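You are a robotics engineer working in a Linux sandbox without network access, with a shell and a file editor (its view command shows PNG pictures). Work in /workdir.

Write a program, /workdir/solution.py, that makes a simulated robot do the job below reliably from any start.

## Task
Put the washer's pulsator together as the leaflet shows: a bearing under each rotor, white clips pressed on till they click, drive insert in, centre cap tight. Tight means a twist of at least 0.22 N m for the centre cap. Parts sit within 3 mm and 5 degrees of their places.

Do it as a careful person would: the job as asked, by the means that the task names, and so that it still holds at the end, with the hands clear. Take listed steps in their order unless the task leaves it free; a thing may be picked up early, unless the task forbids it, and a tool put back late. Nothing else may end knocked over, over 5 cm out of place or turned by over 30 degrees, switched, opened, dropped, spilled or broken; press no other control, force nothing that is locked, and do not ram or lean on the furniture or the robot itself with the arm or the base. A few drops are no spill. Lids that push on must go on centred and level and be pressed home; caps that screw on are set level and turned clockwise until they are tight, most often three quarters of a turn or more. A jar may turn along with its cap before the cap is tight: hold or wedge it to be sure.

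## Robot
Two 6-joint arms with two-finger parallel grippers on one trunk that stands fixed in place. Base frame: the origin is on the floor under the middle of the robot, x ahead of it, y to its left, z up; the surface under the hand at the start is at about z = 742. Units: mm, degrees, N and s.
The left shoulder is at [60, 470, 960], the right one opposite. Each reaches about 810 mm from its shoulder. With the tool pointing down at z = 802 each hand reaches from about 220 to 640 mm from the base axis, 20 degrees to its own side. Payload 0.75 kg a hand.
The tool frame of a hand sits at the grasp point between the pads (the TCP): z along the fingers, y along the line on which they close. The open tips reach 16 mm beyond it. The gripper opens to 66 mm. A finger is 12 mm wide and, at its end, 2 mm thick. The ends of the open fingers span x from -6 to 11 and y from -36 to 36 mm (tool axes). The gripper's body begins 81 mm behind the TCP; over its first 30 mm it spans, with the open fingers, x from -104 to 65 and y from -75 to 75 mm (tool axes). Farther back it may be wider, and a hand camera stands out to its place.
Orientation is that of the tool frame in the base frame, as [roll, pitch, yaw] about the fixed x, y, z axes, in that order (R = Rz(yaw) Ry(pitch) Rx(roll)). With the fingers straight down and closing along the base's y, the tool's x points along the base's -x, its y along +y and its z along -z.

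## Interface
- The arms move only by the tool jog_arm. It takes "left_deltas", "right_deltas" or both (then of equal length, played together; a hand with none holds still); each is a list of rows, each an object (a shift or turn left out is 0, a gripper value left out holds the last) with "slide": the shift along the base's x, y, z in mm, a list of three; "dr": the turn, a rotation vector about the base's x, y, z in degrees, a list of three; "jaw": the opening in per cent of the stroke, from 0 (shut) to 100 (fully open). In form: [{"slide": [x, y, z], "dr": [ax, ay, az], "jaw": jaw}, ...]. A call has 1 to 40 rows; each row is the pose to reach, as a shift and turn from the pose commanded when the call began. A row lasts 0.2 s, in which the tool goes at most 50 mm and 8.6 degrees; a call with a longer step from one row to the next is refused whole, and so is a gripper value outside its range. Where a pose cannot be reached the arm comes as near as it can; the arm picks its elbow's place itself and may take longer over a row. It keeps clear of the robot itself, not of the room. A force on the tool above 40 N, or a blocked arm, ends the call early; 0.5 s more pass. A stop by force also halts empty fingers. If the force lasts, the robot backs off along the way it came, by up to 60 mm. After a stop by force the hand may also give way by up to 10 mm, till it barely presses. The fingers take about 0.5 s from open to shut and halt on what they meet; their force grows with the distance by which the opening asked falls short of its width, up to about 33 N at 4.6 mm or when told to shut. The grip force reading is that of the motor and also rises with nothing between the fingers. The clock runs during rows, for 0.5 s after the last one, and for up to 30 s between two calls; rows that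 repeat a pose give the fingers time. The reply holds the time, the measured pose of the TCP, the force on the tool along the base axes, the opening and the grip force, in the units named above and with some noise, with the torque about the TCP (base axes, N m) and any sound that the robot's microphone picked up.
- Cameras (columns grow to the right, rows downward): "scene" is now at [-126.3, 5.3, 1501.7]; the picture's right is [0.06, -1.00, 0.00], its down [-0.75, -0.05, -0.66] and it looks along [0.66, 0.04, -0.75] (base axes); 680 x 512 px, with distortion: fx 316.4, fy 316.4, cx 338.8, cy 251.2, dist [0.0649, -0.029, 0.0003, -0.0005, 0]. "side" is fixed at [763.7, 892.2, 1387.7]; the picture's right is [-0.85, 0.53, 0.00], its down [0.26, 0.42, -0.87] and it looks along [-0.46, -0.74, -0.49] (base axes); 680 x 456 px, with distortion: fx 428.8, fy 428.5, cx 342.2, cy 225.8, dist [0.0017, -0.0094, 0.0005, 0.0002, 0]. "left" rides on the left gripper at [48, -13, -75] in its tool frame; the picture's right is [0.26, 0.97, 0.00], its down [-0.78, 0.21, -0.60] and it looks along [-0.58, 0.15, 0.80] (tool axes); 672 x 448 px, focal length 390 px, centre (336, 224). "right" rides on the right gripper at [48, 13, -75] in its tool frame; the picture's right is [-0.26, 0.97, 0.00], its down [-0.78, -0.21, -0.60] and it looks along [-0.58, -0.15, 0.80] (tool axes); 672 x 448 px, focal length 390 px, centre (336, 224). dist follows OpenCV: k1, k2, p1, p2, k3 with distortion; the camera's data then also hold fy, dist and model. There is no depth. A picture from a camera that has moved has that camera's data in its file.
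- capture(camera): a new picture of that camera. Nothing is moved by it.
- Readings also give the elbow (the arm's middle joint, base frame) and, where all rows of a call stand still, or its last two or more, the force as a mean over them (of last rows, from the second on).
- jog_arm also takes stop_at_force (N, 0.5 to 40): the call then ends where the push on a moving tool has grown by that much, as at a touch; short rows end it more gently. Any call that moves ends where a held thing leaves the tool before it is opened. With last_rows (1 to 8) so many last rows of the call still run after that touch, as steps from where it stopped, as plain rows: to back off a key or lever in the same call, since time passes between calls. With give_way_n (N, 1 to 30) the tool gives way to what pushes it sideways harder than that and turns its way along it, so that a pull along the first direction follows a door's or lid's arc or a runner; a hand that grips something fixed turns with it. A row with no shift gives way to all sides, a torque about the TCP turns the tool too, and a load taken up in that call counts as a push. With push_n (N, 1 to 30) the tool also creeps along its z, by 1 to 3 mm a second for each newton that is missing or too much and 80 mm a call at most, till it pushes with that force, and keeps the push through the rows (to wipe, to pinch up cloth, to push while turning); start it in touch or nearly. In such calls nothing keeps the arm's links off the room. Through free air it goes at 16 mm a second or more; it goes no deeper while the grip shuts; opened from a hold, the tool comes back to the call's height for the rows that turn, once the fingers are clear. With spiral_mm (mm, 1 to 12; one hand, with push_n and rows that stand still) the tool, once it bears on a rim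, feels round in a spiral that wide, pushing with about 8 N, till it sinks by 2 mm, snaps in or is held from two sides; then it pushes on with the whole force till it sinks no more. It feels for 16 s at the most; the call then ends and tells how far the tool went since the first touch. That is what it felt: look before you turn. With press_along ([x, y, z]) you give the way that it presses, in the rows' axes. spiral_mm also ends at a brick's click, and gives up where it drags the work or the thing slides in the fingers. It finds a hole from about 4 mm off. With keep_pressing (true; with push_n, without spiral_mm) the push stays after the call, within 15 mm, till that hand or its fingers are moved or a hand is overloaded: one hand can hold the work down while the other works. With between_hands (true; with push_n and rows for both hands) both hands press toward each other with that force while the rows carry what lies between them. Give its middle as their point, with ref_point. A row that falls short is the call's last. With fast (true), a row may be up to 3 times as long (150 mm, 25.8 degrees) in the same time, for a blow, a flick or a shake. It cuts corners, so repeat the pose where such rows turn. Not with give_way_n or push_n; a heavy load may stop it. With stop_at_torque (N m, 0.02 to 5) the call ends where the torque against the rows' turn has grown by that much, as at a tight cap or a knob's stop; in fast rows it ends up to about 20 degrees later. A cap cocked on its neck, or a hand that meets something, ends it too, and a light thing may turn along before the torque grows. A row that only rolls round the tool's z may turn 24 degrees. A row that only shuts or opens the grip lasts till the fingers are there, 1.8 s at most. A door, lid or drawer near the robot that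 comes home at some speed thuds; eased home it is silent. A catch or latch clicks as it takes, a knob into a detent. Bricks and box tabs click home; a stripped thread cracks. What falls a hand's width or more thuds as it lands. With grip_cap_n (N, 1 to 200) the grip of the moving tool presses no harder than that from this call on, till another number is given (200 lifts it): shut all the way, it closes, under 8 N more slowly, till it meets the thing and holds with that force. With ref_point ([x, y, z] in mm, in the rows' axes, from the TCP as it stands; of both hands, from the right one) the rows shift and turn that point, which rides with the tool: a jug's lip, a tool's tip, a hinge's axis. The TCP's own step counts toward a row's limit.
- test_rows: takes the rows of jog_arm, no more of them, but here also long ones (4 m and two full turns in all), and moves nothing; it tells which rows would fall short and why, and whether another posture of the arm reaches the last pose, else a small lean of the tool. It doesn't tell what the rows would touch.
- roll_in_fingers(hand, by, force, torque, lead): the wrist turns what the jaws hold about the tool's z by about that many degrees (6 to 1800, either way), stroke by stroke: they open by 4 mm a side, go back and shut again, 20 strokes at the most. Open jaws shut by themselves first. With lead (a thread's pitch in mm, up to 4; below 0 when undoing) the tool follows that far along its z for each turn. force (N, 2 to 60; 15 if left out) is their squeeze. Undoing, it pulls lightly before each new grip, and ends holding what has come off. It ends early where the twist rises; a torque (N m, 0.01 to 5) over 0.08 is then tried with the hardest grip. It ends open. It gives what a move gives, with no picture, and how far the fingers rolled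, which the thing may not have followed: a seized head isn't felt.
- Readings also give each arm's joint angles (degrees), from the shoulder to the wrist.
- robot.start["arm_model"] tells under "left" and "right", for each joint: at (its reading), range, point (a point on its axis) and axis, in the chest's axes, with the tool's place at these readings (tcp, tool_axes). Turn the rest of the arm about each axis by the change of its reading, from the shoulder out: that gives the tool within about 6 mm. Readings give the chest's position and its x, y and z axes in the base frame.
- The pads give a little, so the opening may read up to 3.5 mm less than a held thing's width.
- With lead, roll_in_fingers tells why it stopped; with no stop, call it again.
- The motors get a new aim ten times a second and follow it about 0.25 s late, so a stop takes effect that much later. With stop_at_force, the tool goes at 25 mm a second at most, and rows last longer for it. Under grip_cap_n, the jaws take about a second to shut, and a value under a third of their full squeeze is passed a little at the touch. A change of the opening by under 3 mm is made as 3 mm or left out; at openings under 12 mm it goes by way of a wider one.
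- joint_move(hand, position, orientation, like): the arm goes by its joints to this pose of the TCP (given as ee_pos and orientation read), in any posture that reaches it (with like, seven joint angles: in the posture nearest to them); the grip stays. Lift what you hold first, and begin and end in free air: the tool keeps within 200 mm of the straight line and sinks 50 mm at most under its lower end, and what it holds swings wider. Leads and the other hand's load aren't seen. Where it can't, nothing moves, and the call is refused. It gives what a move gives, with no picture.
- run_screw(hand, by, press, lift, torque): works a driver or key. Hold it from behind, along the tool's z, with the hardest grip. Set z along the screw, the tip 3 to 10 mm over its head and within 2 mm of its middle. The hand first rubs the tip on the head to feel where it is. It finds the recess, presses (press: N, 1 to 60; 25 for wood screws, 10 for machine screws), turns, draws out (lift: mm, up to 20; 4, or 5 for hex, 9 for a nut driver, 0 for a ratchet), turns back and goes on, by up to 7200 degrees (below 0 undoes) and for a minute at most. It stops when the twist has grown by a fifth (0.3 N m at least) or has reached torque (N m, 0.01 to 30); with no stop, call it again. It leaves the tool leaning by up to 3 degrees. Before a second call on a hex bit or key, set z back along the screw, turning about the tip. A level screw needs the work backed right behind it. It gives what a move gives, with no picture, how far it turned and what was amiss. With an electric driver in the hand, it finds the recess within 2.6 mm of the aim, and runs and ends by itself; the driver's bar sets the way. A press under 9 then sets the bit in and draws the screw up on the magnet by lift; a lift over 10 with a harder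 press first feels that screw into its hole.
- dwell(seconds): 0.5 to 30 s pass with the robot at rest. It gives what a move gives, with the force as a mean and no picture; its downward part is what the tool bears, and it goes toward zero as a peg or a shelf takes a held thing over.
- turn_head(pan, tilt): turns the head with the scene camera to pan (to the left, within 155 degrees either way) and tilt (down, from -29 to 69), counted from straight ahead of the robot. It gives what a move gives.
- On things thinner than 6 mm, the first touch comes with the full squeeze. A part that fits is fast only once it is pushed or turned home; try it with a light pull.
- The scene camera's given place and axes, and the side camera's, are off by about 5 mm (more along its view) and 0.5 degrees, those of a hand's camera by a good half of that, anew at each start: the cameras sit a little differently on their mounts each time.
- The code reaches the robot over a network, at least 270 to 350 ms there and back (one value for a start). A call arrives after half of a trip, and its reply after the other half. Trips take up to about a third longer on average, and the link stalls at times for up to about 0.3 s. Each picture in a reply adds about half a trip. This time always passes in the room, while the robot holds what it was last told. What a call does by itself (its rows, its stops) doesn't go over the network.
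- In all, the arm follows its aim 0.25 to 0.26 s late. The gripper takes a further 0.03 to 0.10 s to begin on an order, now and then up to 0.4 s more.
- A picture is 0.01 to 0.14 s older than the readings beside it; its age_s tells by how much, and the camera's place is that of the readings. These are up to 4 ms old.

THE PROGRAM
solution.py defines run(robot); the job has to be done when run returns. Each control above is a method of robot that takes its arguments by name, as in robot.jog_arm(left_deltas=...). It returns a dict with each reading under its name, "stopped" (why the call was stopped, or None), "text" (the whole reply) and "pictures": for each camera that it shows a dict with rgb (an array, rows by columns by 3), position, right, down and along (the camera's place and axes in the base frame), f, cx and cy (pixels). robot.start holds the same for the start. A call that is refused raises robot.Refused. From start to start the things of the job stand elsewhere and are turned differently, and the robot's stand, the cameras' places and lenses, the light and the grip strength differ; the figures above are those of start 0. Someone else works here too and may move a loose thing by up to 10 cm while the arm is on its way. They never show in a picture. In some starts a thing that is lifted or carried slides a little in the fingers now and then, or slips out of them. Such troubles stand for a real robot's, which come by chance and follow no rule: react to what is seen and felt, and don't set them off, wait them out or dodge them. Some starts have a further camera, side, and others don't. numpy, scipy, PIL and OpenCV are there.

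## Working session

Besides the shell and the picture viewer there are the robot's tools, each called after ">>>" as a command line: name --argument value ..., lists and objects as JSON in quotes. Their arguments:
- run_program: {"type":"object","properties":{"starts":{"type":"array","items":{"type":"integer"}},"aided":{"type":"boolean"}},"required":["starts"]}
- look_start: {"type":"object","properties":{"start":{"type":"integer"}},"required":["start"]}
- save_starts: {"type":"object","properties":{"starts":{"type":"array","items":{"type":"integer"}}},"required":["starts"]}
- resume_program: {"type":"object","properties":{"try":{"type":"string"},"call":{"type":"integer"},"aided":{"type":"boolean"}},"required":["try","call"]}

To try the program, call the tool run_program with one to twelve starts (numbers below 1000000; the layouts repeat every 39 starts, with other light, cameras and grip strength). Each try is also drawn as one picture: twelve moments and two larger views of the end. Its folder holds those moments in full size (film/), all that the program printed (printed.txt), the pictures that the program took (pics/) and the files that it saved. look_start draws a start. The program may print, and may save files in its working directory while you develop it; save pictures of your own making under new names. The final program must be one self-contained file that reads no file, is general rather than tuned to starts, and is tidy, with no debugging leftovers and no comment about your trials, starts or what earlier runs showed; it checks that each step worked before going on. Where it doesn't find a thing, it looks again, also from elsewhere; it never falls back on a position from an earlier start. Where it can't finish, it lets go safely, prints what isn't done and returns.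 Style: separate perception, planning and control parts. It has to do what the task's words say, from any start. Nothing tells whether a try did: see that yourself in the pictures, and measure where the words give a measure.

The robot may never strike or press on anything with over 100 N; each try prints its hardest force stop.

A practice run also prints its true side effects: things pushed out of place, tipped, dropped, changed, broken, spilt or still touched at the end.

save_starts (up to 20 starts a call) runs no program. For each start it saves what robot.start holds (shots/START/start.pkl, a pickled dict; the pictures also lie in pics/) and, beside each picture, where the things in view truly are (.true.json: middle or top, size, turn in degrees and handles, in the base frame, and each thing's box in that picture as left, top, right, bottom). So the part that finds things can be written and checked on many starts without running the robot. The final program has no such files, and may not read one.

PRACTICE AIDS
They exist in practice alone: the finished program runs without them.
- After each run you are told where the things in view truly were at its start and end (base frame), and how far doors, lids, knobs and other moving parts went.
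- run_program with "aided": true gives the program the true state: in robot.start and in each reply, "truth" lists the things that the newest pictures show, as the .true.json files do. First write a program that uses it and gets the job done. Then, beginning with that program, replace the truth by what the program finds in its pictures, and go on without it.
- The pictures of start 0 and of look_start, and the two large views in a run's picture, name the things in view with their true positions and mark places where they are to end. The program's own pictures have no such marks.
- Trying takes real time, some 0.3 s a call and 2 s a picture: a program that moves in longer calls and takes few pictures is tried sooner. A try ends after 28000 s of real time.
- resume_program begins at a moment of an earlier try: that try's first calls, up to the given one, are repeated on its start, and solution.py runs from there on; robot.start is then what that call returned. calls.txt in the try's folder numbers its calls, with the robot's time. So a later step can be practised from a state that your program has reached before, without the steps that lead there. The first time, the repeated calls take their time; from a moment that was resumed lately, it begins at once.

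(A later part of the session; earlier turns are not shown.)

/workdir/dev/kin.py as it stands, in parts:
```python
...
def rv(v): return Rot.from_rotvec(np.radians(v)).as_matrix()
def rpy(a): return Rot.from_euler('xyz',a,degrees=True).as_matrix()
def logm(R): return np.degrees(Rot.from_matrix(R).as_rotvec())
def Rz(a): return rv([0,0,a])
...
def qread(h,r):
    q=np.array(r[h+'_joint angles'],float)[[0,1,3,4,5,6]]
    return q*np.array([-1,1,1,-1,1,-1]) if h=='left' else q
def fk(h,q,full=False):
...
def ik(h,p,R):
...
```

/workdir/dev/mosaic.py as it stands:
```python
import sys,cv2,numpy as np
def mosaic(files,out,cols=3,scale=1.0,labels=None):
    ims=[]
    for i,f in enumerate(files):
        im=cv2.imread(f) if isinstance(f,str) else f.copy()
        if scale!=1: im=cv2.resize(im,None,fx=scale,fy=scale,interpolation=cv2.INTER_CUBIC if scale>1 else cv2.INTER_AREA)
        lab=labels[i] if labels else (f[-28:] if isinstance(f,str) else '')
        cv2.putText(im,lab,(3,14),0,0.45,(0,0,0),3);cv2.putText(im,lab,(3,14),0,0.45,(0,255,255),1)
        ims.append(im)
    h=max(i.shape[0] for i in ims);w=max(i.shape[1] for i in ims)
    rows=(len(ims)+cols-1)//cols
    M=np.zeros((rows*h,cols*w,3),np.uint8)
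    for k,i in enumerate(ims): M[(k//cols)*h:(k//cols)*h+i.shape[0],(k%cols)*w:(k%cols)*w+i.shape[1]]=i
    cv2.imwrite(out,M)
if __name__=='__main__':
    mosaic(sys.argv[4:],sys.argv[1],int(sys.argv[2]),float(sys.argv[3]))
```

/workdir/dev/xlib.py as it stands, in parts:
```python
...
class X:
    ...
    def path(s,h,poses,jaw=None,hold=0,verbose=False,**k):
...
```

```bash
cd /workdir; cat runs/005_start6/printed.txt | tr -s ' ' | cut -c1-150; python3 dev/mosaic.py tmp/m.png 5 0.6 runs/005_start6/pics/*_left.png runs/005_start6/pics/1*_right.png runs/005_start6/pics/1*scene.png
```

```text
1 r 3.3 cmd [ 230. -470. 960.] err [ 1.4 1.6 10.8] dq [-0.5 0.01 -2.08 0.9 2.47 -0.8 ] F [3.8, 0.3, 1.2] gap 66.0 
2 l 5.5 cmd [279.9 231.5 932. ] err [-0.3 0.4 6.3] dq [ 0.03 -0.92 -0.19 -0. 0.51 -0.17] F [1.2, -0.4, 2.1] gap 66.0 
4 l 7.8 cmd [329. 190.3 965.1] err [-1. 0.7 2.3] dq [ 0. -0.49 0.38 -0.01 -0.21 0.02] F [-4.3, 4.7, -1.6] gap 66.0 
6 l 10.1 cmd [303.2 240.8 868. ] err [-2.1 -0.5 -7.9] dq [-0.1 1.59 -0.25 -0.4 -0.04 0. ] F [3.8, -4.3, -1.1] gap 66.0 
8 l 12.4 cmd [271.4 246.4 856.8] err [-0.7 1.9 -3.4] dq [ 0.37 0.7 -0.13 -1.18 0.36 1.56] F [4.7, -2.4, -1.4] gap 66.0 
10 l 14.5 cmd [291.1 255.1 844. ] err [-0.9 -1.3 4.7] dq [-0.33 -1.01 0.16 -0.98 0.16 0.59] F [-0.4, -1.0, 2.2] gap 66.0 
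12 l 17.6 cmd [357.4 185. 868. ] err [-3.5 1. 0.8] dq [-0.52 -0.55 0.83 0.7 -0.48 -0.32] F [-5.6, 3.3, 0.7] gap 66.0 
14 l 21.2 cmd [363.5 209.9 868. ] err [-1.6 0.4 -9. ] dq [ 0.2 1.4 -0.17 -0.6 -0.03 0.5 ] F [3.7, -3.4, -1.5] gap 66.0 
16 l 23.9 cmd [401.1 219.7 876. ] err [-4.1 0.9 0.5] dq [ 0.17 -0.31 0.4 -0.9 0.51 0.47] F [-4.6, 3.9, -0.1] gap 66.0 
18 l 27.2 cmd [475.1 201. 915.8] err [-3.4 -0.6 0.1] dq [-0.04 0.59 -1.1 -0.72 2.16 0.3 ] F [-7.2, 3.8, -0.5] gap 66.0 
20 l 29.3 cmd [441.5 207. 969.8] err [ 0.9 1. -12.1] dq [ 0.42 2.45 -1.75 -1.38 2.3 1.55] F [6.5, -4.9, 0.8] gap 66.0 
22 l 31.6 cmd [416.1 188.9 874.6] err [ 1.9 -0.1 4.5] dq [ 0.36 0.05 -1.62 -3.02 2.04 3.29] F [0.3, -0.2, 2.5] gap 66.0 
24 l 33.7 cmd [464.8 187.6 864.8] err [-3.5 2.1 0. ] dq [-0.04 -0.05 -0.63 -2.43 2.08 2.32] F [-4.4, 1.9, 1.3] gap 66.0 
26 l 36.0 cmd [344.8 187.6 864.8] err [ 0.7 3.3 -7.3] dq [ 0.78 1.49 -1.34 -4.05 1.48 4.62] F [4.8, -4.2, -1.7] gap 66.0 
28 l 38.3 cmd [414.8 257.6 864.8] err [-2.6 3. -9.2] dq [ 0.26 1.57 -1.15 -4. 2.19 4.35] F [4.3, -3.6, -2.2] gap 66.0 
30 l 40.8 cmd [414.8 117.6 864.8] err [-0.6 2.7 1.2] dq [ 0.37 0.11 -0.99 -2.57 1.97 2.95] F [-3.2, 4.8, 0.7] gap 66.0 
32 l 43.3 cmd [376.1 164.8 864.8] err [ -1. 3.2 -12. ] dq [ 0.58 1.88 -0.81 -1.68 0.66 2.19] F [3.4, -4.3, -1.3] gap 66.0 
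34 l 46.0 cmd [ 438.9 212.3 1051.5] err [ 0.7 0.1 -17.8] dq [ 0.19 2.62 -0.78 -0.76 1.79 0.79] F [0.3, -1.1, -3.9] gap 66.0 
36 l 51.0 cmd [397. 275. 952.] err [ 0.4 -1.7 4.5] dq [-0.14 -0.58 0.05 -0.1 -0.47 0.46] F [0.3, 0.0, 1.8] gap 66.0 
37 l 54.3 cmd [365.4 133.6 876. ] err [-2.9 4.1 -0.2] dq [-0.34 -0.07 0.25 0.9 0.92 -0.64] F [-3.5, 4.7, 0.5] gap 66.0 
39 l 57.4 cmd [421.5 156.6 917.6] err [ -1.7 1.7 -16.1] dq [-0.47 2.48 -1.27 1.73 1.56 -1.26] F [6.1, -3.9, -0.4] gap 66.0 
41 l 59.6 cmd [418.6 185.4 874.6] err [ -3.8 1.3 -12.8] dq [-0.35 2.02 -1.03 2.7 1.55 -2.79] F [5.3, -2.6, -1.7] gap 66.0 
43 l 64.7 cmd [357. 275. 882.] err [-0. 0.7 -6.8] dq [ 0.39 1.21 -0.16 -0.5 -0.06 0.09] F [4.0, -2.0, -2.9] gap 66.0 
44 l 66.0 cmd [360. 275. 882.] err [-2.5 2.2 -6.5] dq [ 0.32 0.91 0.32 -0.5 -0.13 0.82] F [-0.9, 0.2, -2.4] gap 66.0 
45 l 67.2 cmd [363. 275. 882.] err [-3.9 1.9 -5.5] dq [ 0.16 0.5 0.6 -0.5 -0.1 0.56] F [-1.9, 0.8, -1.6] gap 66.0 
46 l 68.4 cmd [366. 275. 882.] err [-3.8 2.2 -3.3] dq [ 0.21 0.1 0.78 -0.5 -0.18 0.61] F [-2.4, 1.5, -1.5] gap 66.0 
47 l 69.6 cmd [369. 275. 882.] err [-3.3 1.4 -0.7] dq [ 0.15 -0.31 0.77 -0.5 -0.26 0.55] F [-4.2, 2.0, -0.9] gap 66.0 
48 l 70.8 cmd [373. 275. 882.] err [-2. 1. 0.8] dq [ 0.22 -0.45 0.56 -0.5 -0.31 0.62] F [-4.5, 2.6, -0.5] gap 66.0 
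49 l 72.0 cmd [377. 275. 882.] err [-2.3 0.9 0. ] dq [ 0.2 -0.4 0.66 -0.5 -0.36 0.7 ] F [-5.3, 2.4, -0.3] gap 66.0 
50 l 73.2 cmd [374. 275. 882.] err [0.7 1. 0. ] dq [ 0.44 0.01 0.06 -0.5 -0.17 0.94] F [1.6, -1.4, 1.1] gap 66.0 
51 l 74.4 cmd [371. 275. 882.] err [ 0.1 1. -2.2] dq [ 0.39 0.42 -0.04 -0.5 -0.08 0.99] F [2.5, -1.9, 0.7] gap 66.0 
52 l 75.6 cmd [368. 275. 882.] err [ 0.1 1.7 -4.5] dq [ 0.44 0.83 -0.03 -0.5 0.1 1.04] F [3.5, -1.5, 0.5] gap 66.0 
53 l 76.8 cmd [365. 275. 882.] err [-0.8 1.9 -6.9] dq [ 0.39 1.23 -0.11 -0.5 0.18 0.99] F [5.2, -2.5, -1.4] gap 66.0 
54 l 78.0 cmd [361. 275. 882.] err [-1.6 1.6 -7.5] dq [ 0.34 1.27 -0.09 -0.5 0.22 0.94] F [5.3, -2.8, -1.3] gap 66.0 
55 l 79.3 cmd [357. 275. 882.] err [-1.9 1.9 -7.7] dq [ 0.29 1.31 0.04 -0.5 0.14 0.99] F [5.1, -2.4, -1.1] gap 66.0 
56 l 80.5 cmd [353. 275. 882.] err [-2.1 2.3 -6.7] dq [ 0.34 1.05 0.09 -0.5 0.27 0.94] F [6.1, -2.6, -0.4] gap 66.0 
57 l 81.7 cmd [349. 275. 882.] err [-2. 2.1 -6.3] dq [ 0.31 1.08 0.03 -0.5 0.18 0.91] F [4.8, -3.2, -0.9] gap 66.0 
58 l 82.9 cmd [357. 275. 882.] err [-4.8 2.7 -3.7] dq [ 0.19 0.01 0.94 -0.5 -0.16 0.69] F [-1.9, 0.1, -1.1] gap 66.0 
59 l 84.1 cmd [357. 278. 882.] err [-3.7 1.4 -3.6] dq [ 0.08 0.27 0.57 -0.5 -0.05 0.58] F [1.1, -0.3, -1.0] gap 66.0 
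60 l 85.3 cmd [357. 281. 882.] err [-2. 0.7 -3.7] dq [ 0.17 0.53 0.2 -0.5 0.06 0.57] F [2.6, -1.7, -0.9] gap 66.0 
61 l 86.5 cmd [357. 284. 882.] err [-1.5 0. -4.3] dq [ 0.16 0.79 -0.06 -0.5 0.17 0.56] F [3.8, -2.4, -1.1] gap 66.0 
62 l 87.7 cmd [357. 287. 882.] err [-2. 0.7 -5.9] dq [ 0.14 1.05 -0.12 -0.5 0.27 0.64] F [4.6, -3.3, -1.1] gap 66.0 
63 l 89.0 cmd [357. 291. 882.] err [-1.6 0.6 -6.5] dq [ 0.18 1.28 -0.19 -0.5 0.3 0.68] F [4.2, -3.2, -0.9] gap 66.0 
64 l 90.2 cmd [357. 295. 882.] err [-2.2 1.1 -6.9] dq [ 0.21 1.21 -0.04 -0.5 0.23 0.71] F [4.1, -2.6, -1.7] gap 66.0 
65 l 91.4 cmd [357. 292. 882.] err [-2.5 3.6 -6.9] dq [ 0.54 0.97 0.3 -0.5 0.14 1.14] F [1.7, -0.7, -3.0] gap 66.0 
66 l 92.6 cmd [357. 289. 882.] err [-3.7 4.7 -6.8] dq [ 0.56 0.72 0.65 -0.5 0.04 1.16] F [-0.5, -0.3, -3.0] gap 66.0 
67 l 93.8 cmd [357. 286. 882.] err [-3.1 4.3 -5.1] dq [ 0.58 0.46 0.7 -0.5 -0.06 1.28] F [-0.5, 1.9, -2.0] gap 66.0 
68 l 95.0 cmd [357. 283. 882.] err [-3. 3.8 -4. ] dq [ 0.5 0.21 0.66 -0.5 -0.17 1.1 ] F [-2.9, 1.2, -2.8] gap 66.0 
69 l 96.2 cmd [357. 279. 882.] err [-1.7 3.4 -1.5] dq [ 0.54 -0.14 0.65 -0.5 -0.11 1.14] F [-3.8, 2.2, -1.4] gap 66.0 
70 l 97.4 cmd [357. 275. 882.] err [-1.5 3.1 0.7] dq [ 0.49 -0.49 0.64 -0.5 -0.16 1.19] F [-3.9, 2.0, -1.0] gap 66.0 
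71 l 98.6 cmd [357. 271. 882.] err [-2. 3.5 1.3] dq [ 0.52 -0.74 0.85 -0.5 -0.31 1.12] F [-4.2, 2.4, -0.5] gap 66.0 
72 l 99.8 cmd [357. 267. 882.] err [-1.4 3.3 1.8] dq [ 0.55 -0.7 0.67 -0.5 -0.16 1.05] F [-4.8, 2.7, -0.1] gap 66.0 
73 l 101.0 cmd [357. 275. 882.] err [-1.4 0.2 -0.2] dq [ 0.19 0.01 0.14 -0.5 0.14 0.69] F [1.8, -1.8, 0.9] gap 66.0 
74 l 102.2 cmd [357. 275. 885.] err [-1.9 0.5 -3.2] dq [ 0.19 0.33 0.38 -0.5 -0.21 0.69] F [0.6, -0.8, -1.9] gap 66.0 
75 l 103.5 cmd [357. 275. 888.] err [-3.3 2.2 -6.3] dq [ 0.29 0.64 0.63 -0.5 -0.26 0.79] F [-0.3, -0.7, -2.6] gap 66.0 
76 l 104.7 cmd [357. 275. 891.] err [-4.5 3. -8.9] dq [ 0.29 0.94 0.77 -0.5 -0.22 0.79] F [0.1, 0.4, -4.0] gap 66.0 
77 l 105.9 cmd [357. 275. 894.] err [ -4.6 3. -10. ] dq [ 0.29 1.14 0.73 -0.5 -0.17 0.79] F [0.3, -0.1, -3.9] gap 66.0 
78 l 107.1 cmd [357. 275. 898.] err [ -4.6 3.2 -10.4] dq [ 0.29 1.14 0.67 -0.5 -0.11 0.79] F [0.1, 0.1, -4.7] gap 66.0 
79 l 108.3 cmd [357. 275. 902.] err [ -4.7 3.2 -10.5] dq [ 0.29 1.12 0.73 -0.5 -0.25 0.79] F [0.0, -0.5, -5.1] gap 66.0 
80 l 109.5 cmd [357. 275. 899.] err [-4.2 2.9 -7.4] dq [ 0.29 0.84 0.46 -0.5 0.2 0.79] F [1.7, -0.8, -1.9] gap 66.0 
81 l 110.7 cmd [357. 275. 896.] err [-2.4 1.8 -4.4] dq [ 0.29 0.54 0.2 -0.5 0.16 0.79] F [3.1, -1.3, -0.4] gap 66.0 
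82 l 112.0 cmd [357. 275. 893.] err [-1. 0.8 -1.6] dq [ 0.29 0.25 0.04 -0.5 0.11 0.79] F [3.0, -1.8, 0.7] gap 66.0 
83 l 113.2 cmd [357. 275. 890.] err [-0.9 0.5 0.6] dq [ 0.29 -0.06 -0.01 -0.5 0.27 0.79] F [1.8, -0.5, 1.5] gap 66.0 
84 l 114.4 cmd [357. 275. 886.] err [-0.7 0.3 3.1] dq [ 0.29 -0.47 0.06 -0.5 0.21 0.79] F [0.7, -1.2, 0.9] gap 66.0 
85 l 115.6 cmd [357. 275. 882.] err [ 0.4 -0.2 5.1] dq [ 0.29 -0.69 -0.06 -0.5 0.24 0.79] F [0.7, 0.3, 2.7] gap 66.0 
86 l 116.8 cmd [357. 275. 878.] err [-0.2 0.3 5.3] dq [ 0.29 -0.72 -0.06 -0.5 0.38 0.79] F [0.4, 0.0, 2.7] gap 66.0 
87 l 118.0 cmd [357. 275. 874.] err [ 0.3 -0.2 5.5] dq [ 0.29 -0.76 -0.16 -0.5 0.42 0.79] F [0.1, -0.5, 2.1] gap 66.0 
88 l 119.2 cmd [357. 275. 882.] err [-2.6 1.9 -2.6] dq [ 0.29 0.11 0.54 -0.5 -0.16 0.79] F [0.3, 0.8, -1.5] gap 66.0 
90 l 124.0 cmd [357. 275. 882.] err [-2.6 1.9 -2.6] dq [ 0.29 0.11 0.54 -0.5 -0.16 0.79] F [-0.5, -0.2, -1.9] gap 66.0 
91 l 125.2 cmd [377. 275. 912.] err [-5.1 1.5 -7.3] dq [-0. 0.3 1.25 -0.5 -0.75 0.5 ] F [-1.3, 1.0, -2.1] gap 66.0 
92 l 128.4 cmd [357. 275. 882.] err [-1.6 0.8 -1.2] dq [ 0.19 0.11 0.14 -0.5 0.04 0.79] F [2.1, -2.4, 0.8] gap 66.0 
93 l 129.4 cmd [377. 275. 912.] err [-4. 1.8 -6.4] dq [ 0.2 0.3 1.05 -0.5 -0.65 0.6 ] F [-2.1, -0.1, -1.9] gap 66.0 
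94 l 132.6 cmd [357. 275. 882.] err [-2.2 1.3 -1.5] dq [ 0.29 0.11 0.24 -0.5 0.14 0.79] F [-0.9, 0.6, -0.2] gap 66.0 
95 l 133.6 cmd [377. 275. 912.] err [-3.1 2. -5.6] dq [ 0.3 0.3 0.85 -0.5 -0.55 0.7 ] F [-1.7, 0.5, -1.2] gap 66.0 
96 l 136.8 cmd [357. 275. 882.] err [-1.2 0.8 -1.2] dq [ 0.29 0.11 0.14 -0.5 -0.06 0.89] F [0.4, -0.2, 0.3] gap 66.0 
97 l 139.0 cmd [250. 470. 980.] err [ 4.2 -1.9 1.1] dq [-0.3 0.8 -0.68 -0.3 -0.22 0.5 ] F [3.9, 0.0, 0.0] gap 66.0 
98 r 142.6 cmd [400. -20. 900.] err [-0.7 -6.5 5.5] dq [-1.01 -0.44 -0.54 -0.44 3.17 0.46] F [-4.5, -4.9, 0.5] gap 66.0 
99 r 144.2 cmd [400. -20. 775.] err [-0.8 -0.1 9.7] dq [-0.54 -0.79 -0.76 -3.75 2.26 3.33] F [1.7, 0.2, 1.7] gap 66.0 
101 r 146.4 cmd [400. -20. 900.] err [ -2.7 -3.5 -17.1] dq [-0.54 2.15 -0.68 -0.56 2.27 0.65] F [-0.1, -0.3, -3.3] gap 66.0 
102 r 150.2 cmd [ 230. -470. 960.] err [ 0.9 1.4 10.8] dq [-1.4 -0.69 -1.78 1.7 2.07 -2.5 ] F [4.2, 0.5, 0.7] gap 66.0 
```

View /workdir/tmp/m.png

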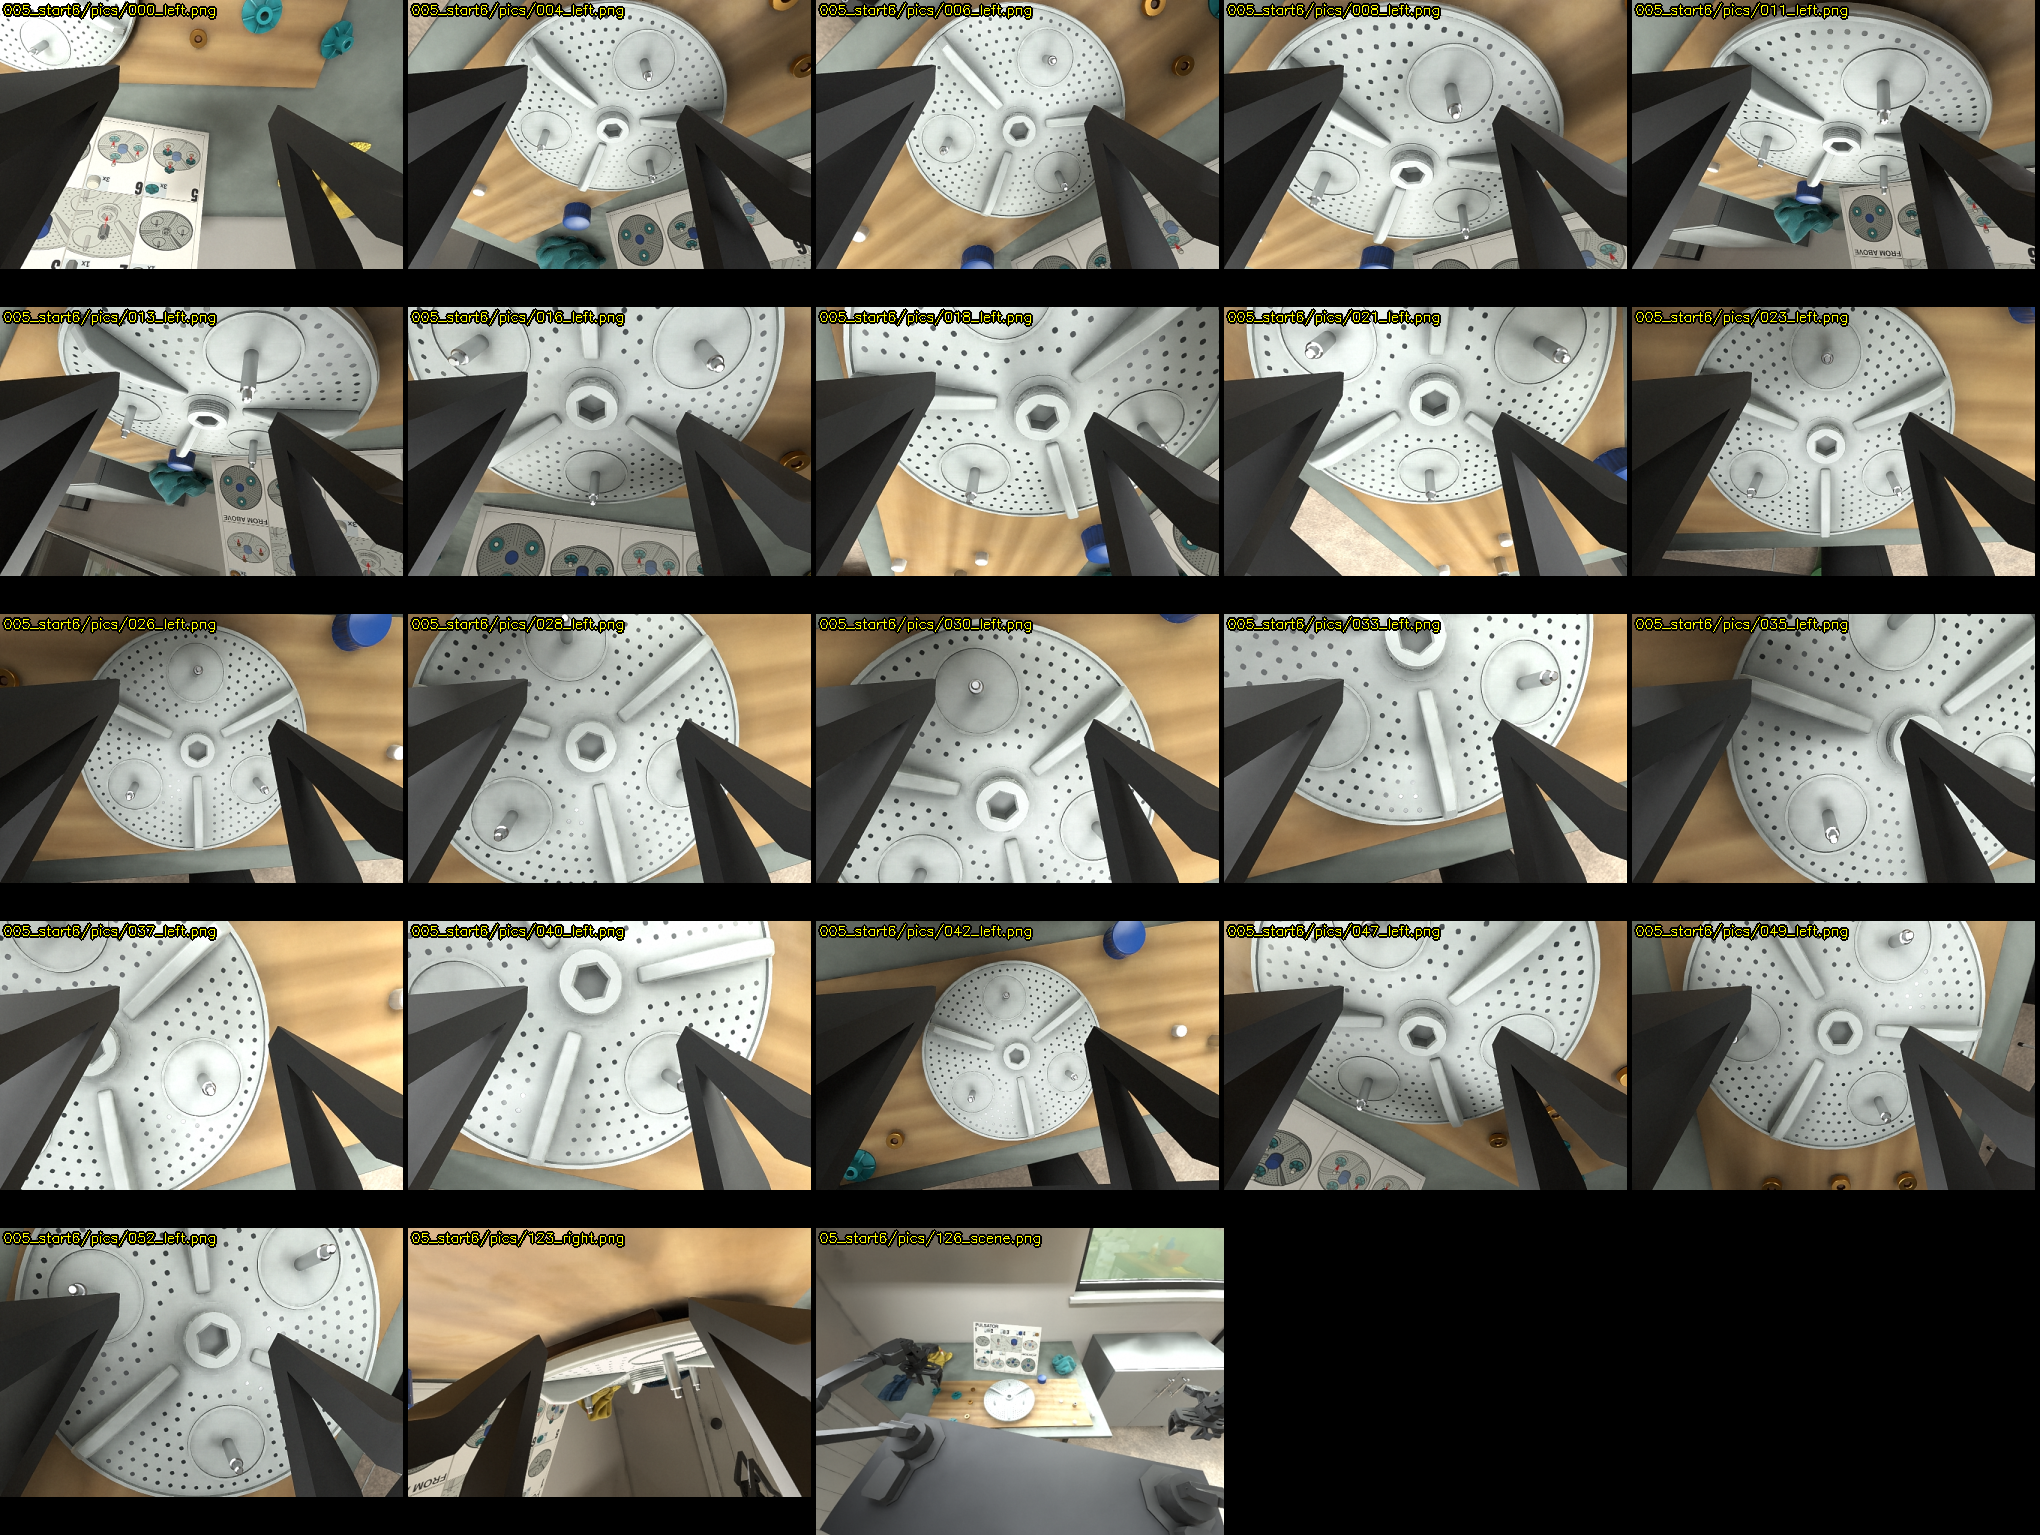

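```bash
cd /workdir; cat > dev/dots0.py <<'E'
import sys,pickle,cv2,json; sys.path.insert(0,'dev')
from kin import *
from scipy import ndimage as ndi
def find_dots(rgb):
    g=cv2.GaussianBlur(rgb.astype(np.float32).mean(2),(0,0),0.7)
    bg=cv2.morphologyEx(g,cv2.MORPH_CLOSE,cv2.getStructuringElement(cv2.MORPH_ELLIPSE,(25,25)))
    d=1-g/np.maximum(bg,1)
    n,lab,st,c=cv2.connectedComponentsWithStats(((d>0.2)&(bg>90)).astype(np.uint8))
    out=[]
    for i in range(1,n):
        x,y,w,h,a=st[i]
        if a<5 or a>350 or max(w,h)>24 or a<0.5*w*h or x<2 or y<2 or x+w>rgb.shape[1]-2 or y+h>rgb.shape[0]-2: continue
        m=(lab[y:y+h,x:x+w]==i)*(d[y:y+h,x:x+w]-0.2)
        yy,xx=np.mgrid[y:y+h,x:x+w]
        out.append([(m*xx).sum()/m.sum(),(m*yy).sum()/m.sum(),a])
    return np.array(out)
if __name__=='__main__':
    import glob
    f='runs/005_start6/pics/026_left'
    im=cv2.imread(f+'.png'); c=json.load(open(f+'.json'))
    D=find_dots(im)
    R=np.array([c['right'],c['down'],c['along']]).T
    rays=np.c_[(D[:,0]-336)/389.5,(D[:,1]-224)/389.5,np.ones(len(D))]@R.T
    P=np.array(c['position'])+rays*((768-c['position'][2])/rays[:,2])[:,None]
    r0=R@np.array([(329-336)/389.5,(227-224)/389.5,1]); c0=np.array(c['position'])+r0*(783-c['position'][2])/r0[2]
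    P=(P-c0)[:,:2]
    print(c0)
    S=np.full((1000,1000,3),255,np.uint8)
    for p in P: cv2.circle(S,(int(500+p[0]*3.3),int(500-p[1]*3.3)),4,(0,0,0),-1)
    im2=cv2.resize(im[0:420,110:530],(1000,1000),interpolation=cv2.INTER_CUBIC)
    cv2.imwrite('tmp/m.png',np.hstack([S,im2]))
    r=np.hypot(*P.T); print(np.sort(r[r<140]).round(0))
E
python3 dev/dots0.py
```

```text
[393.8249013  188.93817558 783.        ]
[  7.  42.  43.  45.  45.  45.  45.  45.  46.  47.  47.  47.  48.  48.
  48.  48.  56.  56.  57.  57.  57.  58.  59.  59.  60.  61.  64.  68.
  68.  68.  69.  69.  69.  70.  71.  72.  72.  78.  78.  79.  79.  79.
  80.  80.  80.  80.  80.  81.  82.  82.  83.  84.  84.  84.  85.  85.
  85.  85.  89.  91.  91.  91.  91.  91.  91.  92.  92.  92.  92.  93.
  93.  94.  94.  95.  95.  96.  96.  96.  97.  97.  97.  97. 102. 102.
 102. 102. 102. 103. 103. 103. 104. 104. 105. 105. 106. 106. 107. 107.
 107. 108. 108. 109. 109. 109. 109. 109. 109. 109. 114. 114. 114. 114.
 114. 114. 114. 114. 115. 115. 115. 115. 116. 118. 118. 119. 119. 119.
 119. 120. 120. 121. 121. 122. 122. 122. 122. 122. 125. 125. 125. 125.
 125. 125. 125. 125. 125. 125. 125. 125. 125. 125. 126. 126. 126. 126.
 126. 126. 126. 127. 127. 128. 129. 129. 130. 130. 130. 131. 131. 131.
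 131. 132. 132. 132. 132. 132. 132. 133. 133. 133. 133. 133. 134. 134.
 134. 134. 134. 134. 135. 139.]
```

View /workdir/tmp/m.png

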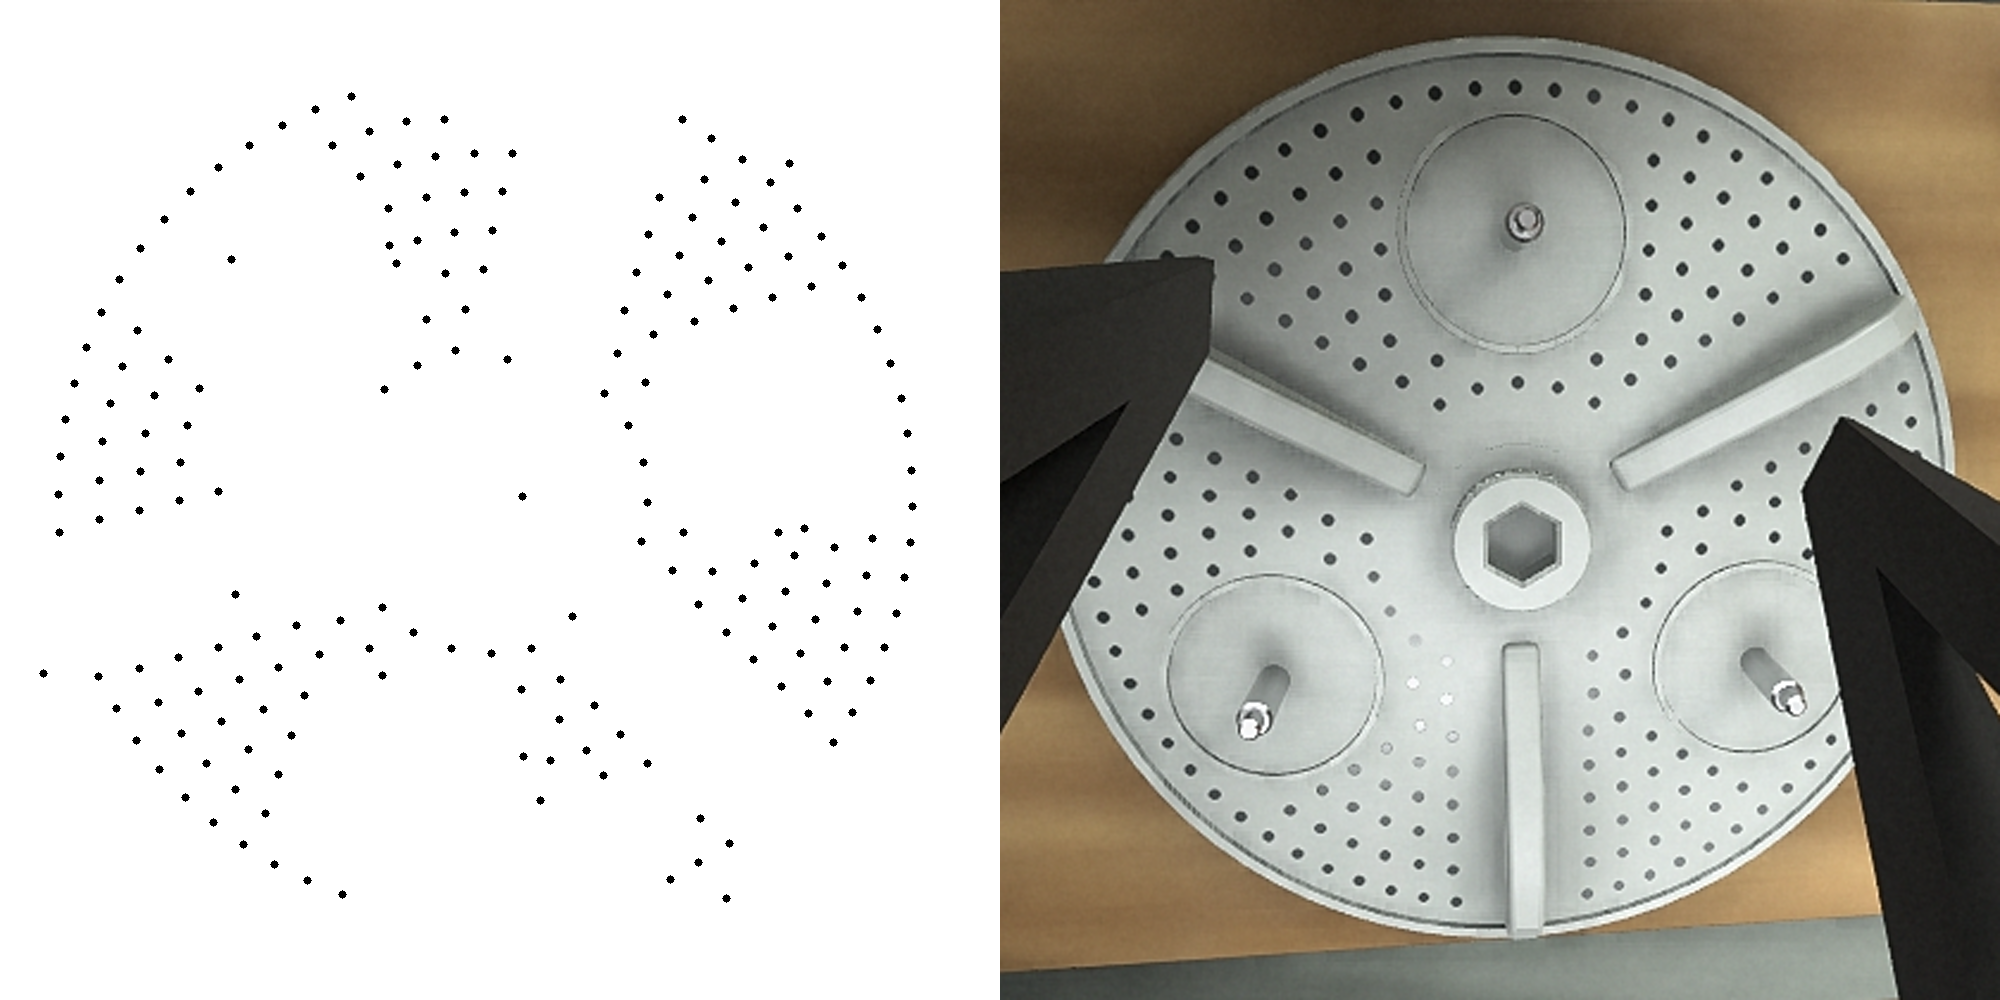

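```bash
cd /workdir; cat > dev/dots1.py <<'E'
from dots0 import *
from scipy.optimize import least_squares
f='runs/005_start6/pics/026_left'
im=cv2.imread(f+'.png'); c=json.load(open(f+'.json'))
D=find_dots(im)
R=np.array([c['right'],c['down'],c['along']]).T
u=np.c_[(D[:,0]-335.5)/389.5,(D[:,1]-223.5)/389.5,np.ones(len(D))]
def plane(x):
    rays=u@(rv([x[0],x[1],0])@R).T; o=np.array(c['position'])-[393.8,188.9,768]+x[2:5]
    return (o+rays*(-o[2]/rays[:,2])[:,None])[:,:2]
rings=46+12*np.arange(8)
def res(x):
    r=np.hypot(*plane(x).T); return r-rings[np.abs(r[:,None]-rings).argmin(1)]
best=min((least_squares(res,np.random.randn(5)*[1,1,5,5,4],loss='cauchy',f_scale=0.5) for _ in range(60)),key=lambda s:s.cost)
print(best.x,best.cost)
P=plane(best.x); r=np.hypot(*P.T); a=(np.degrees(np.arctan2(P[:,1],P[:,0]))-13+60)%120-60
for k in rings:
    m=abs(r-k)<1
    print(k,r[m].mean().round(2),r[m].std().round(2),np.sort(a[m]).round(1).tolist())
E
python3 dev/dots1.py
```

```text
[-0.73411612 -2.2477159  -8.05626574  4.24207249  5.1800513 ] 27.26129150364268
46 46.91 0.01 [-29.0, -14.0]
58 58.79 0.09 [-35.0, -23.0, 24.8, 36.7]
70 70.74 0.16 [-40.7, -40.6, -40.4, -31.5, -31.3, -31.2, 33.1, 33.4, 42.3, 42.6]
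82 82.56 0.14 [-52.9, -43.2, -43.0, -42.9, -35.1, -35.0, -34.9, -27.1, -26.9, -26.8, 28.7, 29.0, 36.8, 37.0, 44.9, 45.0, 45.0]
94 94.32 0.12 [-45.0, -44.9, -44.7, -37.9, -37.8, -37.7, -30.9, -30.7, -30.6, -23.8, -23.6, -23.6, 25.5, 25.7, 25.8, 32.6, 33.0, 39.7, 40.0, 46.8, 46.9, 47.0]
106 106.11 0.08 [-46.4, -46.3, -46.3, -40.2, -40.0, -40.0, -33.9, -33.7, -33.6, -27.6, -27.3, -27.3, -21.3, -21.0, -21.0, 23.0, 23.2, 29.3, 29.5, 35.6, 35.9, 42.0, 42.2, 48.3, 48.5]
118 117.94 0.08 [-47.6, -47.4, -42.0, -41.8, -36.2, -36.1, -30.5, -30.4, -30.3, -24.8, -24.7, -24.6, -19.1, -18.9, -18.9, 20.8, 21.1, 26.6, 26.8, 32.3, 32.5, 38.0, 38.3, 43.7, 44.0, 49.6, 49.6]
130 129.72 0.16 [-49.0, -48.9, -44.1, -43.9, -39.1, -38.9, -34.1, -33.9, -29.1, -28.9, -24.1, -23.9, -23.9, -19.1, -18.9, -18.9, -14.1, -13.9, -13.9, -9.1, -8.9, -8.9, -4.1, -4.0, -3.9, 0.8, 1.1, 5.8, 6.1, 10.9, 11.1, 15.8, 16.1, 20.9, 21.1, 25.9, 26.1, 30.9, 31.1, 35.9, 36.1, 40.9, 41.1, 41.5, 45.9, 46.0, 46.1, 50.6, 51.0, 51.1]
```

```bash
cd /workdir; cat > dev/dots2.py <<'E'
from dots0 import *
from scipy.optimize import least_squares
from scipy.spatial import cKDTree
def model():
    out=[]
    for r in range(48,133,12):
        n=3*round(2*np.pi*r/36)
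        for a in 60+360*np.arange(n)/n:
            b=np.radians((a+60)%120-60)
            if r*np.sin(np.pi/3-abs(b))>18 and np.hypot(r*np.cos(b)-90,r*np.sin(b))>41: out.append([r*np.cos(np.radians(a)),r*np.sin(np.radians(a)),0])
    return np.array(out)
M=model(); T=cKDTree(M[:,:2])
K=np.array([[389.5,0,335.5],[0,389.5,223.5],[0,0,1]])
def onplane(u,o,R):
    rays=u@R.T; return (o+rays*(-o[2]/rays[:,2])[:,None])[:,:2]
def step(u,X,o,R,o0,R0):
    for _ in range(2):
        P=(X-o)@R; x,y,iz=P[:,0]/P[:,2],P[:,1]/P[:,2],1/P[:,2]; z=0*x
        J=np.vstack([np.c_[-iz,z,x*iz,x*y,-1-x*x,y],np.c_[z,-iz,y*iz,1+y*y,-x*y,-x]])*390/0.5
        e=np.r_[u[:,0]-x,u[:,1]-y]*390/0.5
        W=np.diag([1/15]*3+[1/0.05]*3); e0=np.r_[(o0-o)@R,np.radians(logm(R.T@R0))]
        d=np.linalg.solve(J.T@J+W@W,J.T@e+W@W@e0)
        o=o+R@d[:3]; R=R@rv(np.degrees(d[3:]))
    return o,R
def locate(D,o0,R0):
    u=np.c_[(D[:,0]-335.5)/389.5,(D[:,1]-223.5)/389.5,np.ones(len(D))]
    P=onplane(u,o0,R0); nn=cKDTree(P).query(P,5)[0]
    good=np.where((abs(nn[:,1:]-12.5)<3).all(1)&(np.hypot(*P.T)<160))[0]
    best=(0,)
    for s in good[np.argsort(np.hypot(*(P[good]-o0[:2]).T))[:12:4]]:
        dist=np.hypot(*(P-P[s]).T)
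        for j in T.query_ball_point(P[s],35):
            o=o0+np.r_[M[j,:2]-P[s],0]; R=R0
            for rad,tol in((20,3),(35,3),(60,3),(100,3),(160,2.5),(400,2),(400,1),(400,.5)):
                d,k=T.query(onplane(u,o,R)); m=(d<tol)&(dist<rad)
                if m.sum()<4: break
                o,R=step(u[m],M[k[m]],o,R,o0,R0)
            else:
                if m.sum()>best[0]: best=(m.sum(),o,R,D[m,:2],M[k[m]],np.sqrt((d[m]**2).mean()))
    return best
if __name__=='__main__':
    L=pickle.load(open('runs/005_start6/log.pkl','rb')); c=np.array([397,175,768.]); Rd=Rz(13)
    V=[]
    for n,k,r,cmd in L:
        if 'left_ee_pos' in r: last=r
        if n=='capture' and k['camera']=='left':
            p=r['pictures']['left']; R0=Rd.T@np.array([p['right'],p['down'],p['along']]).T; o0=Rd.T@(p['position']-c)
            D=find_dots(p['rgb']); b=locate(D,o0,R0)
            if not b[0]: print('fail'); continue
            tcp0=Rd.T@(last['left_ee_pos']-c); tcp=b[1]+b[2]@R0.T@(tcp0-o0)
            print(len(D),b[0],round(b[5],2),'cam',(b[1]-o0).round(1),'tcp',(tcp-tcp0).round(1),'rot',logm(b[2]@R0.T).round(2),qread('left',last))
            V.append((p['rgb'],b[1],b[2],b[3],b[4],last,p))
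    pickle.dump(V,open('tmp/V.pkl','wb'))
    rms,K2,dist,_,_=cv2.calibrateCamera([v[4].astype(np.float32) for v in V],[v[3].astype(np.float32) for v in V],(672,448),K.copy(),None,flags=cv2.CALIB_USE_INTRINSIC_GUESS|cv2.CALIB_FIX_K3)
    print(rms,K2.round(2),dist.round(4),len(M))
E
time python3 dev/dots2.py | tr -s ' '
```

```text
165 99 0.1 cam [-10.2 0.9 2.2] tcp [-7.3 -1.4 4.8] rot [-1.63 -2.39 -0.25] [-47.3 -2.1 116.5 -0. 65. -7.5]
201 126 0.1 cam [-9.9 -0.6 1.3] tcp [-5.7 -2.6 2.8] rot [-1.29 -2.81 0.06] [-45.2 20.5 82. -1.8 97.1 -5.1]
142 80 0.13 cam [-8.6 1.2 -1.4] tcp [-5.8 -1.2 1.1] rot [-1.51 -2.38 -0.55] [-43.4 8.6 120.2 -0.4 52.5 -3.3]
121 58 0.18 cam [-11. 0.4 0.4] tcp [-10.3 -2.5 3.8] rot [-2.07 -1.6 -0.99] [-48.1 -4. 141.5 6.1 23.8 -13.1]
133 58 0.18 cam [-10.4 -0.9 1.9] tcp [-11.7 -4.2 5. ] rot [-2.3 -0.76 -1.76] [-44.6 -4.1 148.2 21.7 5.7 -25.7]
162 79 0.12 cam [-9.3 -1.5 -1.1] tcp [-6.2 -3.8 1.1] rot [-1.48 -2.42 -0.47] [-44.3 18.7 102.8 0.7 58.3 -44.1]
146 95 0.09 cam [-5.4 -1.7 -0.7] tcp [-2.6 -3.6 1. ] rot [-1.39 -2.45 -0.47] [-40.4 18.7 104.9 -0.6 57.6 39.9]
133 87 0.09 cam [-3.4 -2.7 2. ] tcp [-0.5 -4. 1.9] rot [-1.17 -2.51 -0.33] [-36.1 20. 98.9 -0.9 61.7 84.2]
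189 118 0.08 cam [-2.7 -6.3 6.5] tcp [ 0.7 -7.6 5. ] rot [-1.12 -2.42 -0.38] [-35.3 25.6 82.1 5.7 65.9 142.6]
195 117 0.09 cam [-5.6 -7.1 10.1] tcp [-2.6 -9.2 9.7] rot [-1.58 -2.05 -0.96] [-41.1 12.6 96.3 18.8 56.6 130.7]
151 112 0.11 cam [-9.5 -9.4 5.5] tcp [ -8.2 -12.1 5.7] rot [-1.98 -1.06 -1.67] [-45.3 14.8 112.2 31.5 33. 120.9]
117 77 0.1 cam [-7.3 -9.6 5.3] tcp [ -5.4 -12.1 5.3] rot [-1.82 -1.36 -1.59] [-40.9 21.3 104.8 28. 32.5 128.1]
103 69 0.11 cam [-13.6 -8.7 3.4] tcp [-13.2 -11.6 3.6] rot [-2.08 -0.4 -1.85] [-54.1 10.9 123.2 39. 32.6 105.2]
143 105 0.08 cam [-8.1 -6.1 4.6] tcp [-6.6 -8.6 4.6] rot [-1.87 -1.09 -1.72] [-37. 10.7 123.8 32.2 25. 126.3]
121 78 0.09 cam [-11.3 -12.2 4.6] tcp [-10.1 -15.1 4.7] rot [-2.01 -0.93 -1.65] [-52.2 24. 100.1 31.6 39. 116. ]
122 75 0.12 cam [-10.2 -9.5 1.9] tcp [ -9.1 -12.7 2.3] rot [-2.19 -0.94 -1.76] [-56.2 23.3 104.5 36.2 53.1 82. ]
201 117 0.1 cam [-6.1 -6.1 14.5] tcp [-2.7 -8.2 14.2] rot [-1.47 -2.22 -0.68] [-40.4 4.8 93.3 16.6 60.3 144.4]
163 110 0.1 cam [-11.1 -5.2 0.4] tcp [-7.8 -7.3 1.1] rot [-1.48 -2.36 -0.33] [-48.1 25.5 90.1 0.9 65.5 -88.4]
159 101 0.09 cam [-7.7 -5.2 3.6] tcp [-4. -5.9 3. ] rot [-0.42 -2.57 0.31] [ -34.6 22.7 91.1 -17.9 59. -116.2]
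138 83 0.11 cam [-7.3 -3.1 3. ] tcp [-3.5 -3.2 2.4] rot [ 0.02 -2.44 0.28] [ -30.8 17.9 111. -32.8 34.8 -116.4]
0.1641441280954557 [[389.28 0. 335.33]
 [ 0. 389.23 223.58]
 [ 0. 0. 1. ]] [[0. 0.0007 0.0002 0. 0. ]] 201
real	0m1.992s
user	0m2.089s
sys	0m0.114s
```

```bash
cd /workdir; cat > dev/cal0.py <<'E'
from dots2 import *
V=pickle.load(open('tmp/V.pkl','rb')); h='left'
L=pickle.load(open('runs/005_start6/log.pkl','rb'))
Q=[];last=None;prev=None;S=[]
for n,k,r,cmd in L:
    if 'left_ee_pos' in r: prev=last; last=r
    if n=='capture' and k['camera']=='left': S.append(np.sign(qread(h,last)-qread(h,prev)))
def grav(q):
    p,R,J=fk(h,q,True); w=p-R[:,2]*HAND; com=w+R@np.array([10,0,90.])
    Jc=J[:3]+np.cross(J[3:].T,com-p).T
    t=-Jc[2]; return t/np.array([1,500,300,90,90,90])
data=[]
for v,s in zip(V,S):
    r=v[5]; p=np.array(r['left_ee_pos']);R=rpy(r['left_orientation']); q=ik(h,p,R); pc=v[6]
    Rc=np.array([pc['right'],pc['down'],pc['along']]).T
    data.append((q,R.T@(pc['position']-p),R.T@Rc,v[1],v[2],grav(q),s))
print(np.mean([d[1] for d in data],0),np.mean([d[2] for d in data],0))
def res(x,prior):
    out=[]
    for q,mp,mR,o,Ro,g,s in data:
        p,R=fk(h,q+x[:6]+x[16:22]*g+x[22:28]*s); cp=p+R@(mp+x[6:9]); cR=R@rv(x[9:12])@mR
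        Rd=Rz(13+x[15]); out+=list((cp-(Rd@o+[397,175,768]+x[12:15]))/0.5)+list(logm(cR@(Rd@Ro).T)/0.1)
    return np.r_[out,x/prior]
for gp,bp in((1e-4,1e-4),(1,1e-4),(1,.5)):
    prior=np.r_[[2]*6,[3]*3,[.3]*3,[.3,.3,2,.3],[gp]*6,[bp]*6]
    s=least_squares(res,np.zeros(28),args=(prior,)); e=s.fun[:-28].reshape(-1,6)*[.5,.5,.5,.1,.1,.1]
    print('off',s.x[:6].round(2),'mount',s.x[6:12].round(2),'disc',s.x[12:16].round(2),'flex',s.x[16:22].round(2),'lash',s.x[22:].round(2)); print('  rms',e.std(0).round(2))
E
python3 dev/cal0.py
cat > dev/crop0.py <<'E'
from dots2 import *
from mosaic import mosaic
V=pickle.load(open('tmp/V.pkl','rb'))
def vert(v,c,w=30,z0=-10,z1=50,s=10):
    rgb,o,R=v[:3]; d=np.array(c)-o[:2]; d/=np.linalg.norm(d); t=np.array([d[1],-d[0]])
    a,z=np.meshgrid(np.arange(-w,w,1/s),np.arange(z1,z0,-1/s))
    X=np.dstack([c[0]+a*t[0],c[1]+a*t[1],z]); P=(X-o)@R
    im=cv2.remap(rgb[...,::-1],(P[...,0]/P[...,2]*389.5+335.5).astype('f4'),(P[...,1]/P[...,2]*389.5+223.5).astype('f4'),cv2.INTER_CUBIC)
    for zz in range(z0,z1,5): cv2.line(im,(0,(z1-zz)*s),(15,(z1-zz)*s),(0,0,255)); cv2.circle(im,(w*s,(z1-zz)*s),1,(0,0,255));cv2.putText(im,str(zz),(17,(z1-zz)*s+4),0,.4,(0,0,255))
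    for aa in range(-w,w,5): cv2.line(im,((aa+w)*s,0),((aa+w)*s,30),(255,0,0))
    return im
pg=90*np.array([np.cos(2.0944),np.sin(2.0944)])
mosaic([vert(V[4],pg),vert(V[2],pg),vert(V[4],[0,0]),vert(V[5],pg),vert(V[3],[0,0]),vert(V[4],[90,0])],'tmp/m.png',3)
E
python3 dev/crop0.py
```

```text
[ 48.85345123 -13.21666345 -74.94328497] [[ 2.55794712e-01 -7.76064886e-01 -5.76449295e-01]
 [ 9.66727623e-01  2.05327877e-01  1.52560537e-01]
 [-4.84646147e-05 -5.96296636e-01  8.02780092e-01]]
off [-1.42 -0.51  0.69  1.48 -2.61 -1.  ] mount [ 3.79  0.7  -3.68  0.03 -0.1  -0.02] disc [ 1.89 -1.52  1.95 -0.78] flex [-0.  0. -0.  0. -0. -0.] lash [ 0.  0.  0. -0. -0. -0.]
  rms [1.42 1.46 2.38 0.04 0.04 0.07]
off [-1.42 -2.15  3.14  1.46 -2.41 -0.92] mount [ 2.79  0.69 -2.3   0.01 -0.16 -0.02] disc [ 1.53 -1.19  2.1  -0.82] flex [-0.    1.71 -2.71  0.04  0.15 -0.01] lash [ 0.  0.  0. -0. -0. -0.]
  rms [1.37 1.54 1.58 0.11 0.13 0.06]
off [-1.49 -2.59  3.28  1.46 -2.3  -0.92] mount [ 2.47  0.61 -0.27  0.02 -0.14 -0.02] disc [ 1.2  -0.9   1.03 -0.82] flex [ 0.    1.99 -2.74  0.25  0.23 -0.03] lash [ 0.15  0.03  0.06  0.   -0.01  0.06]
  rms [1.03 1.24 1.55 0.12 0.14 0.15]
```

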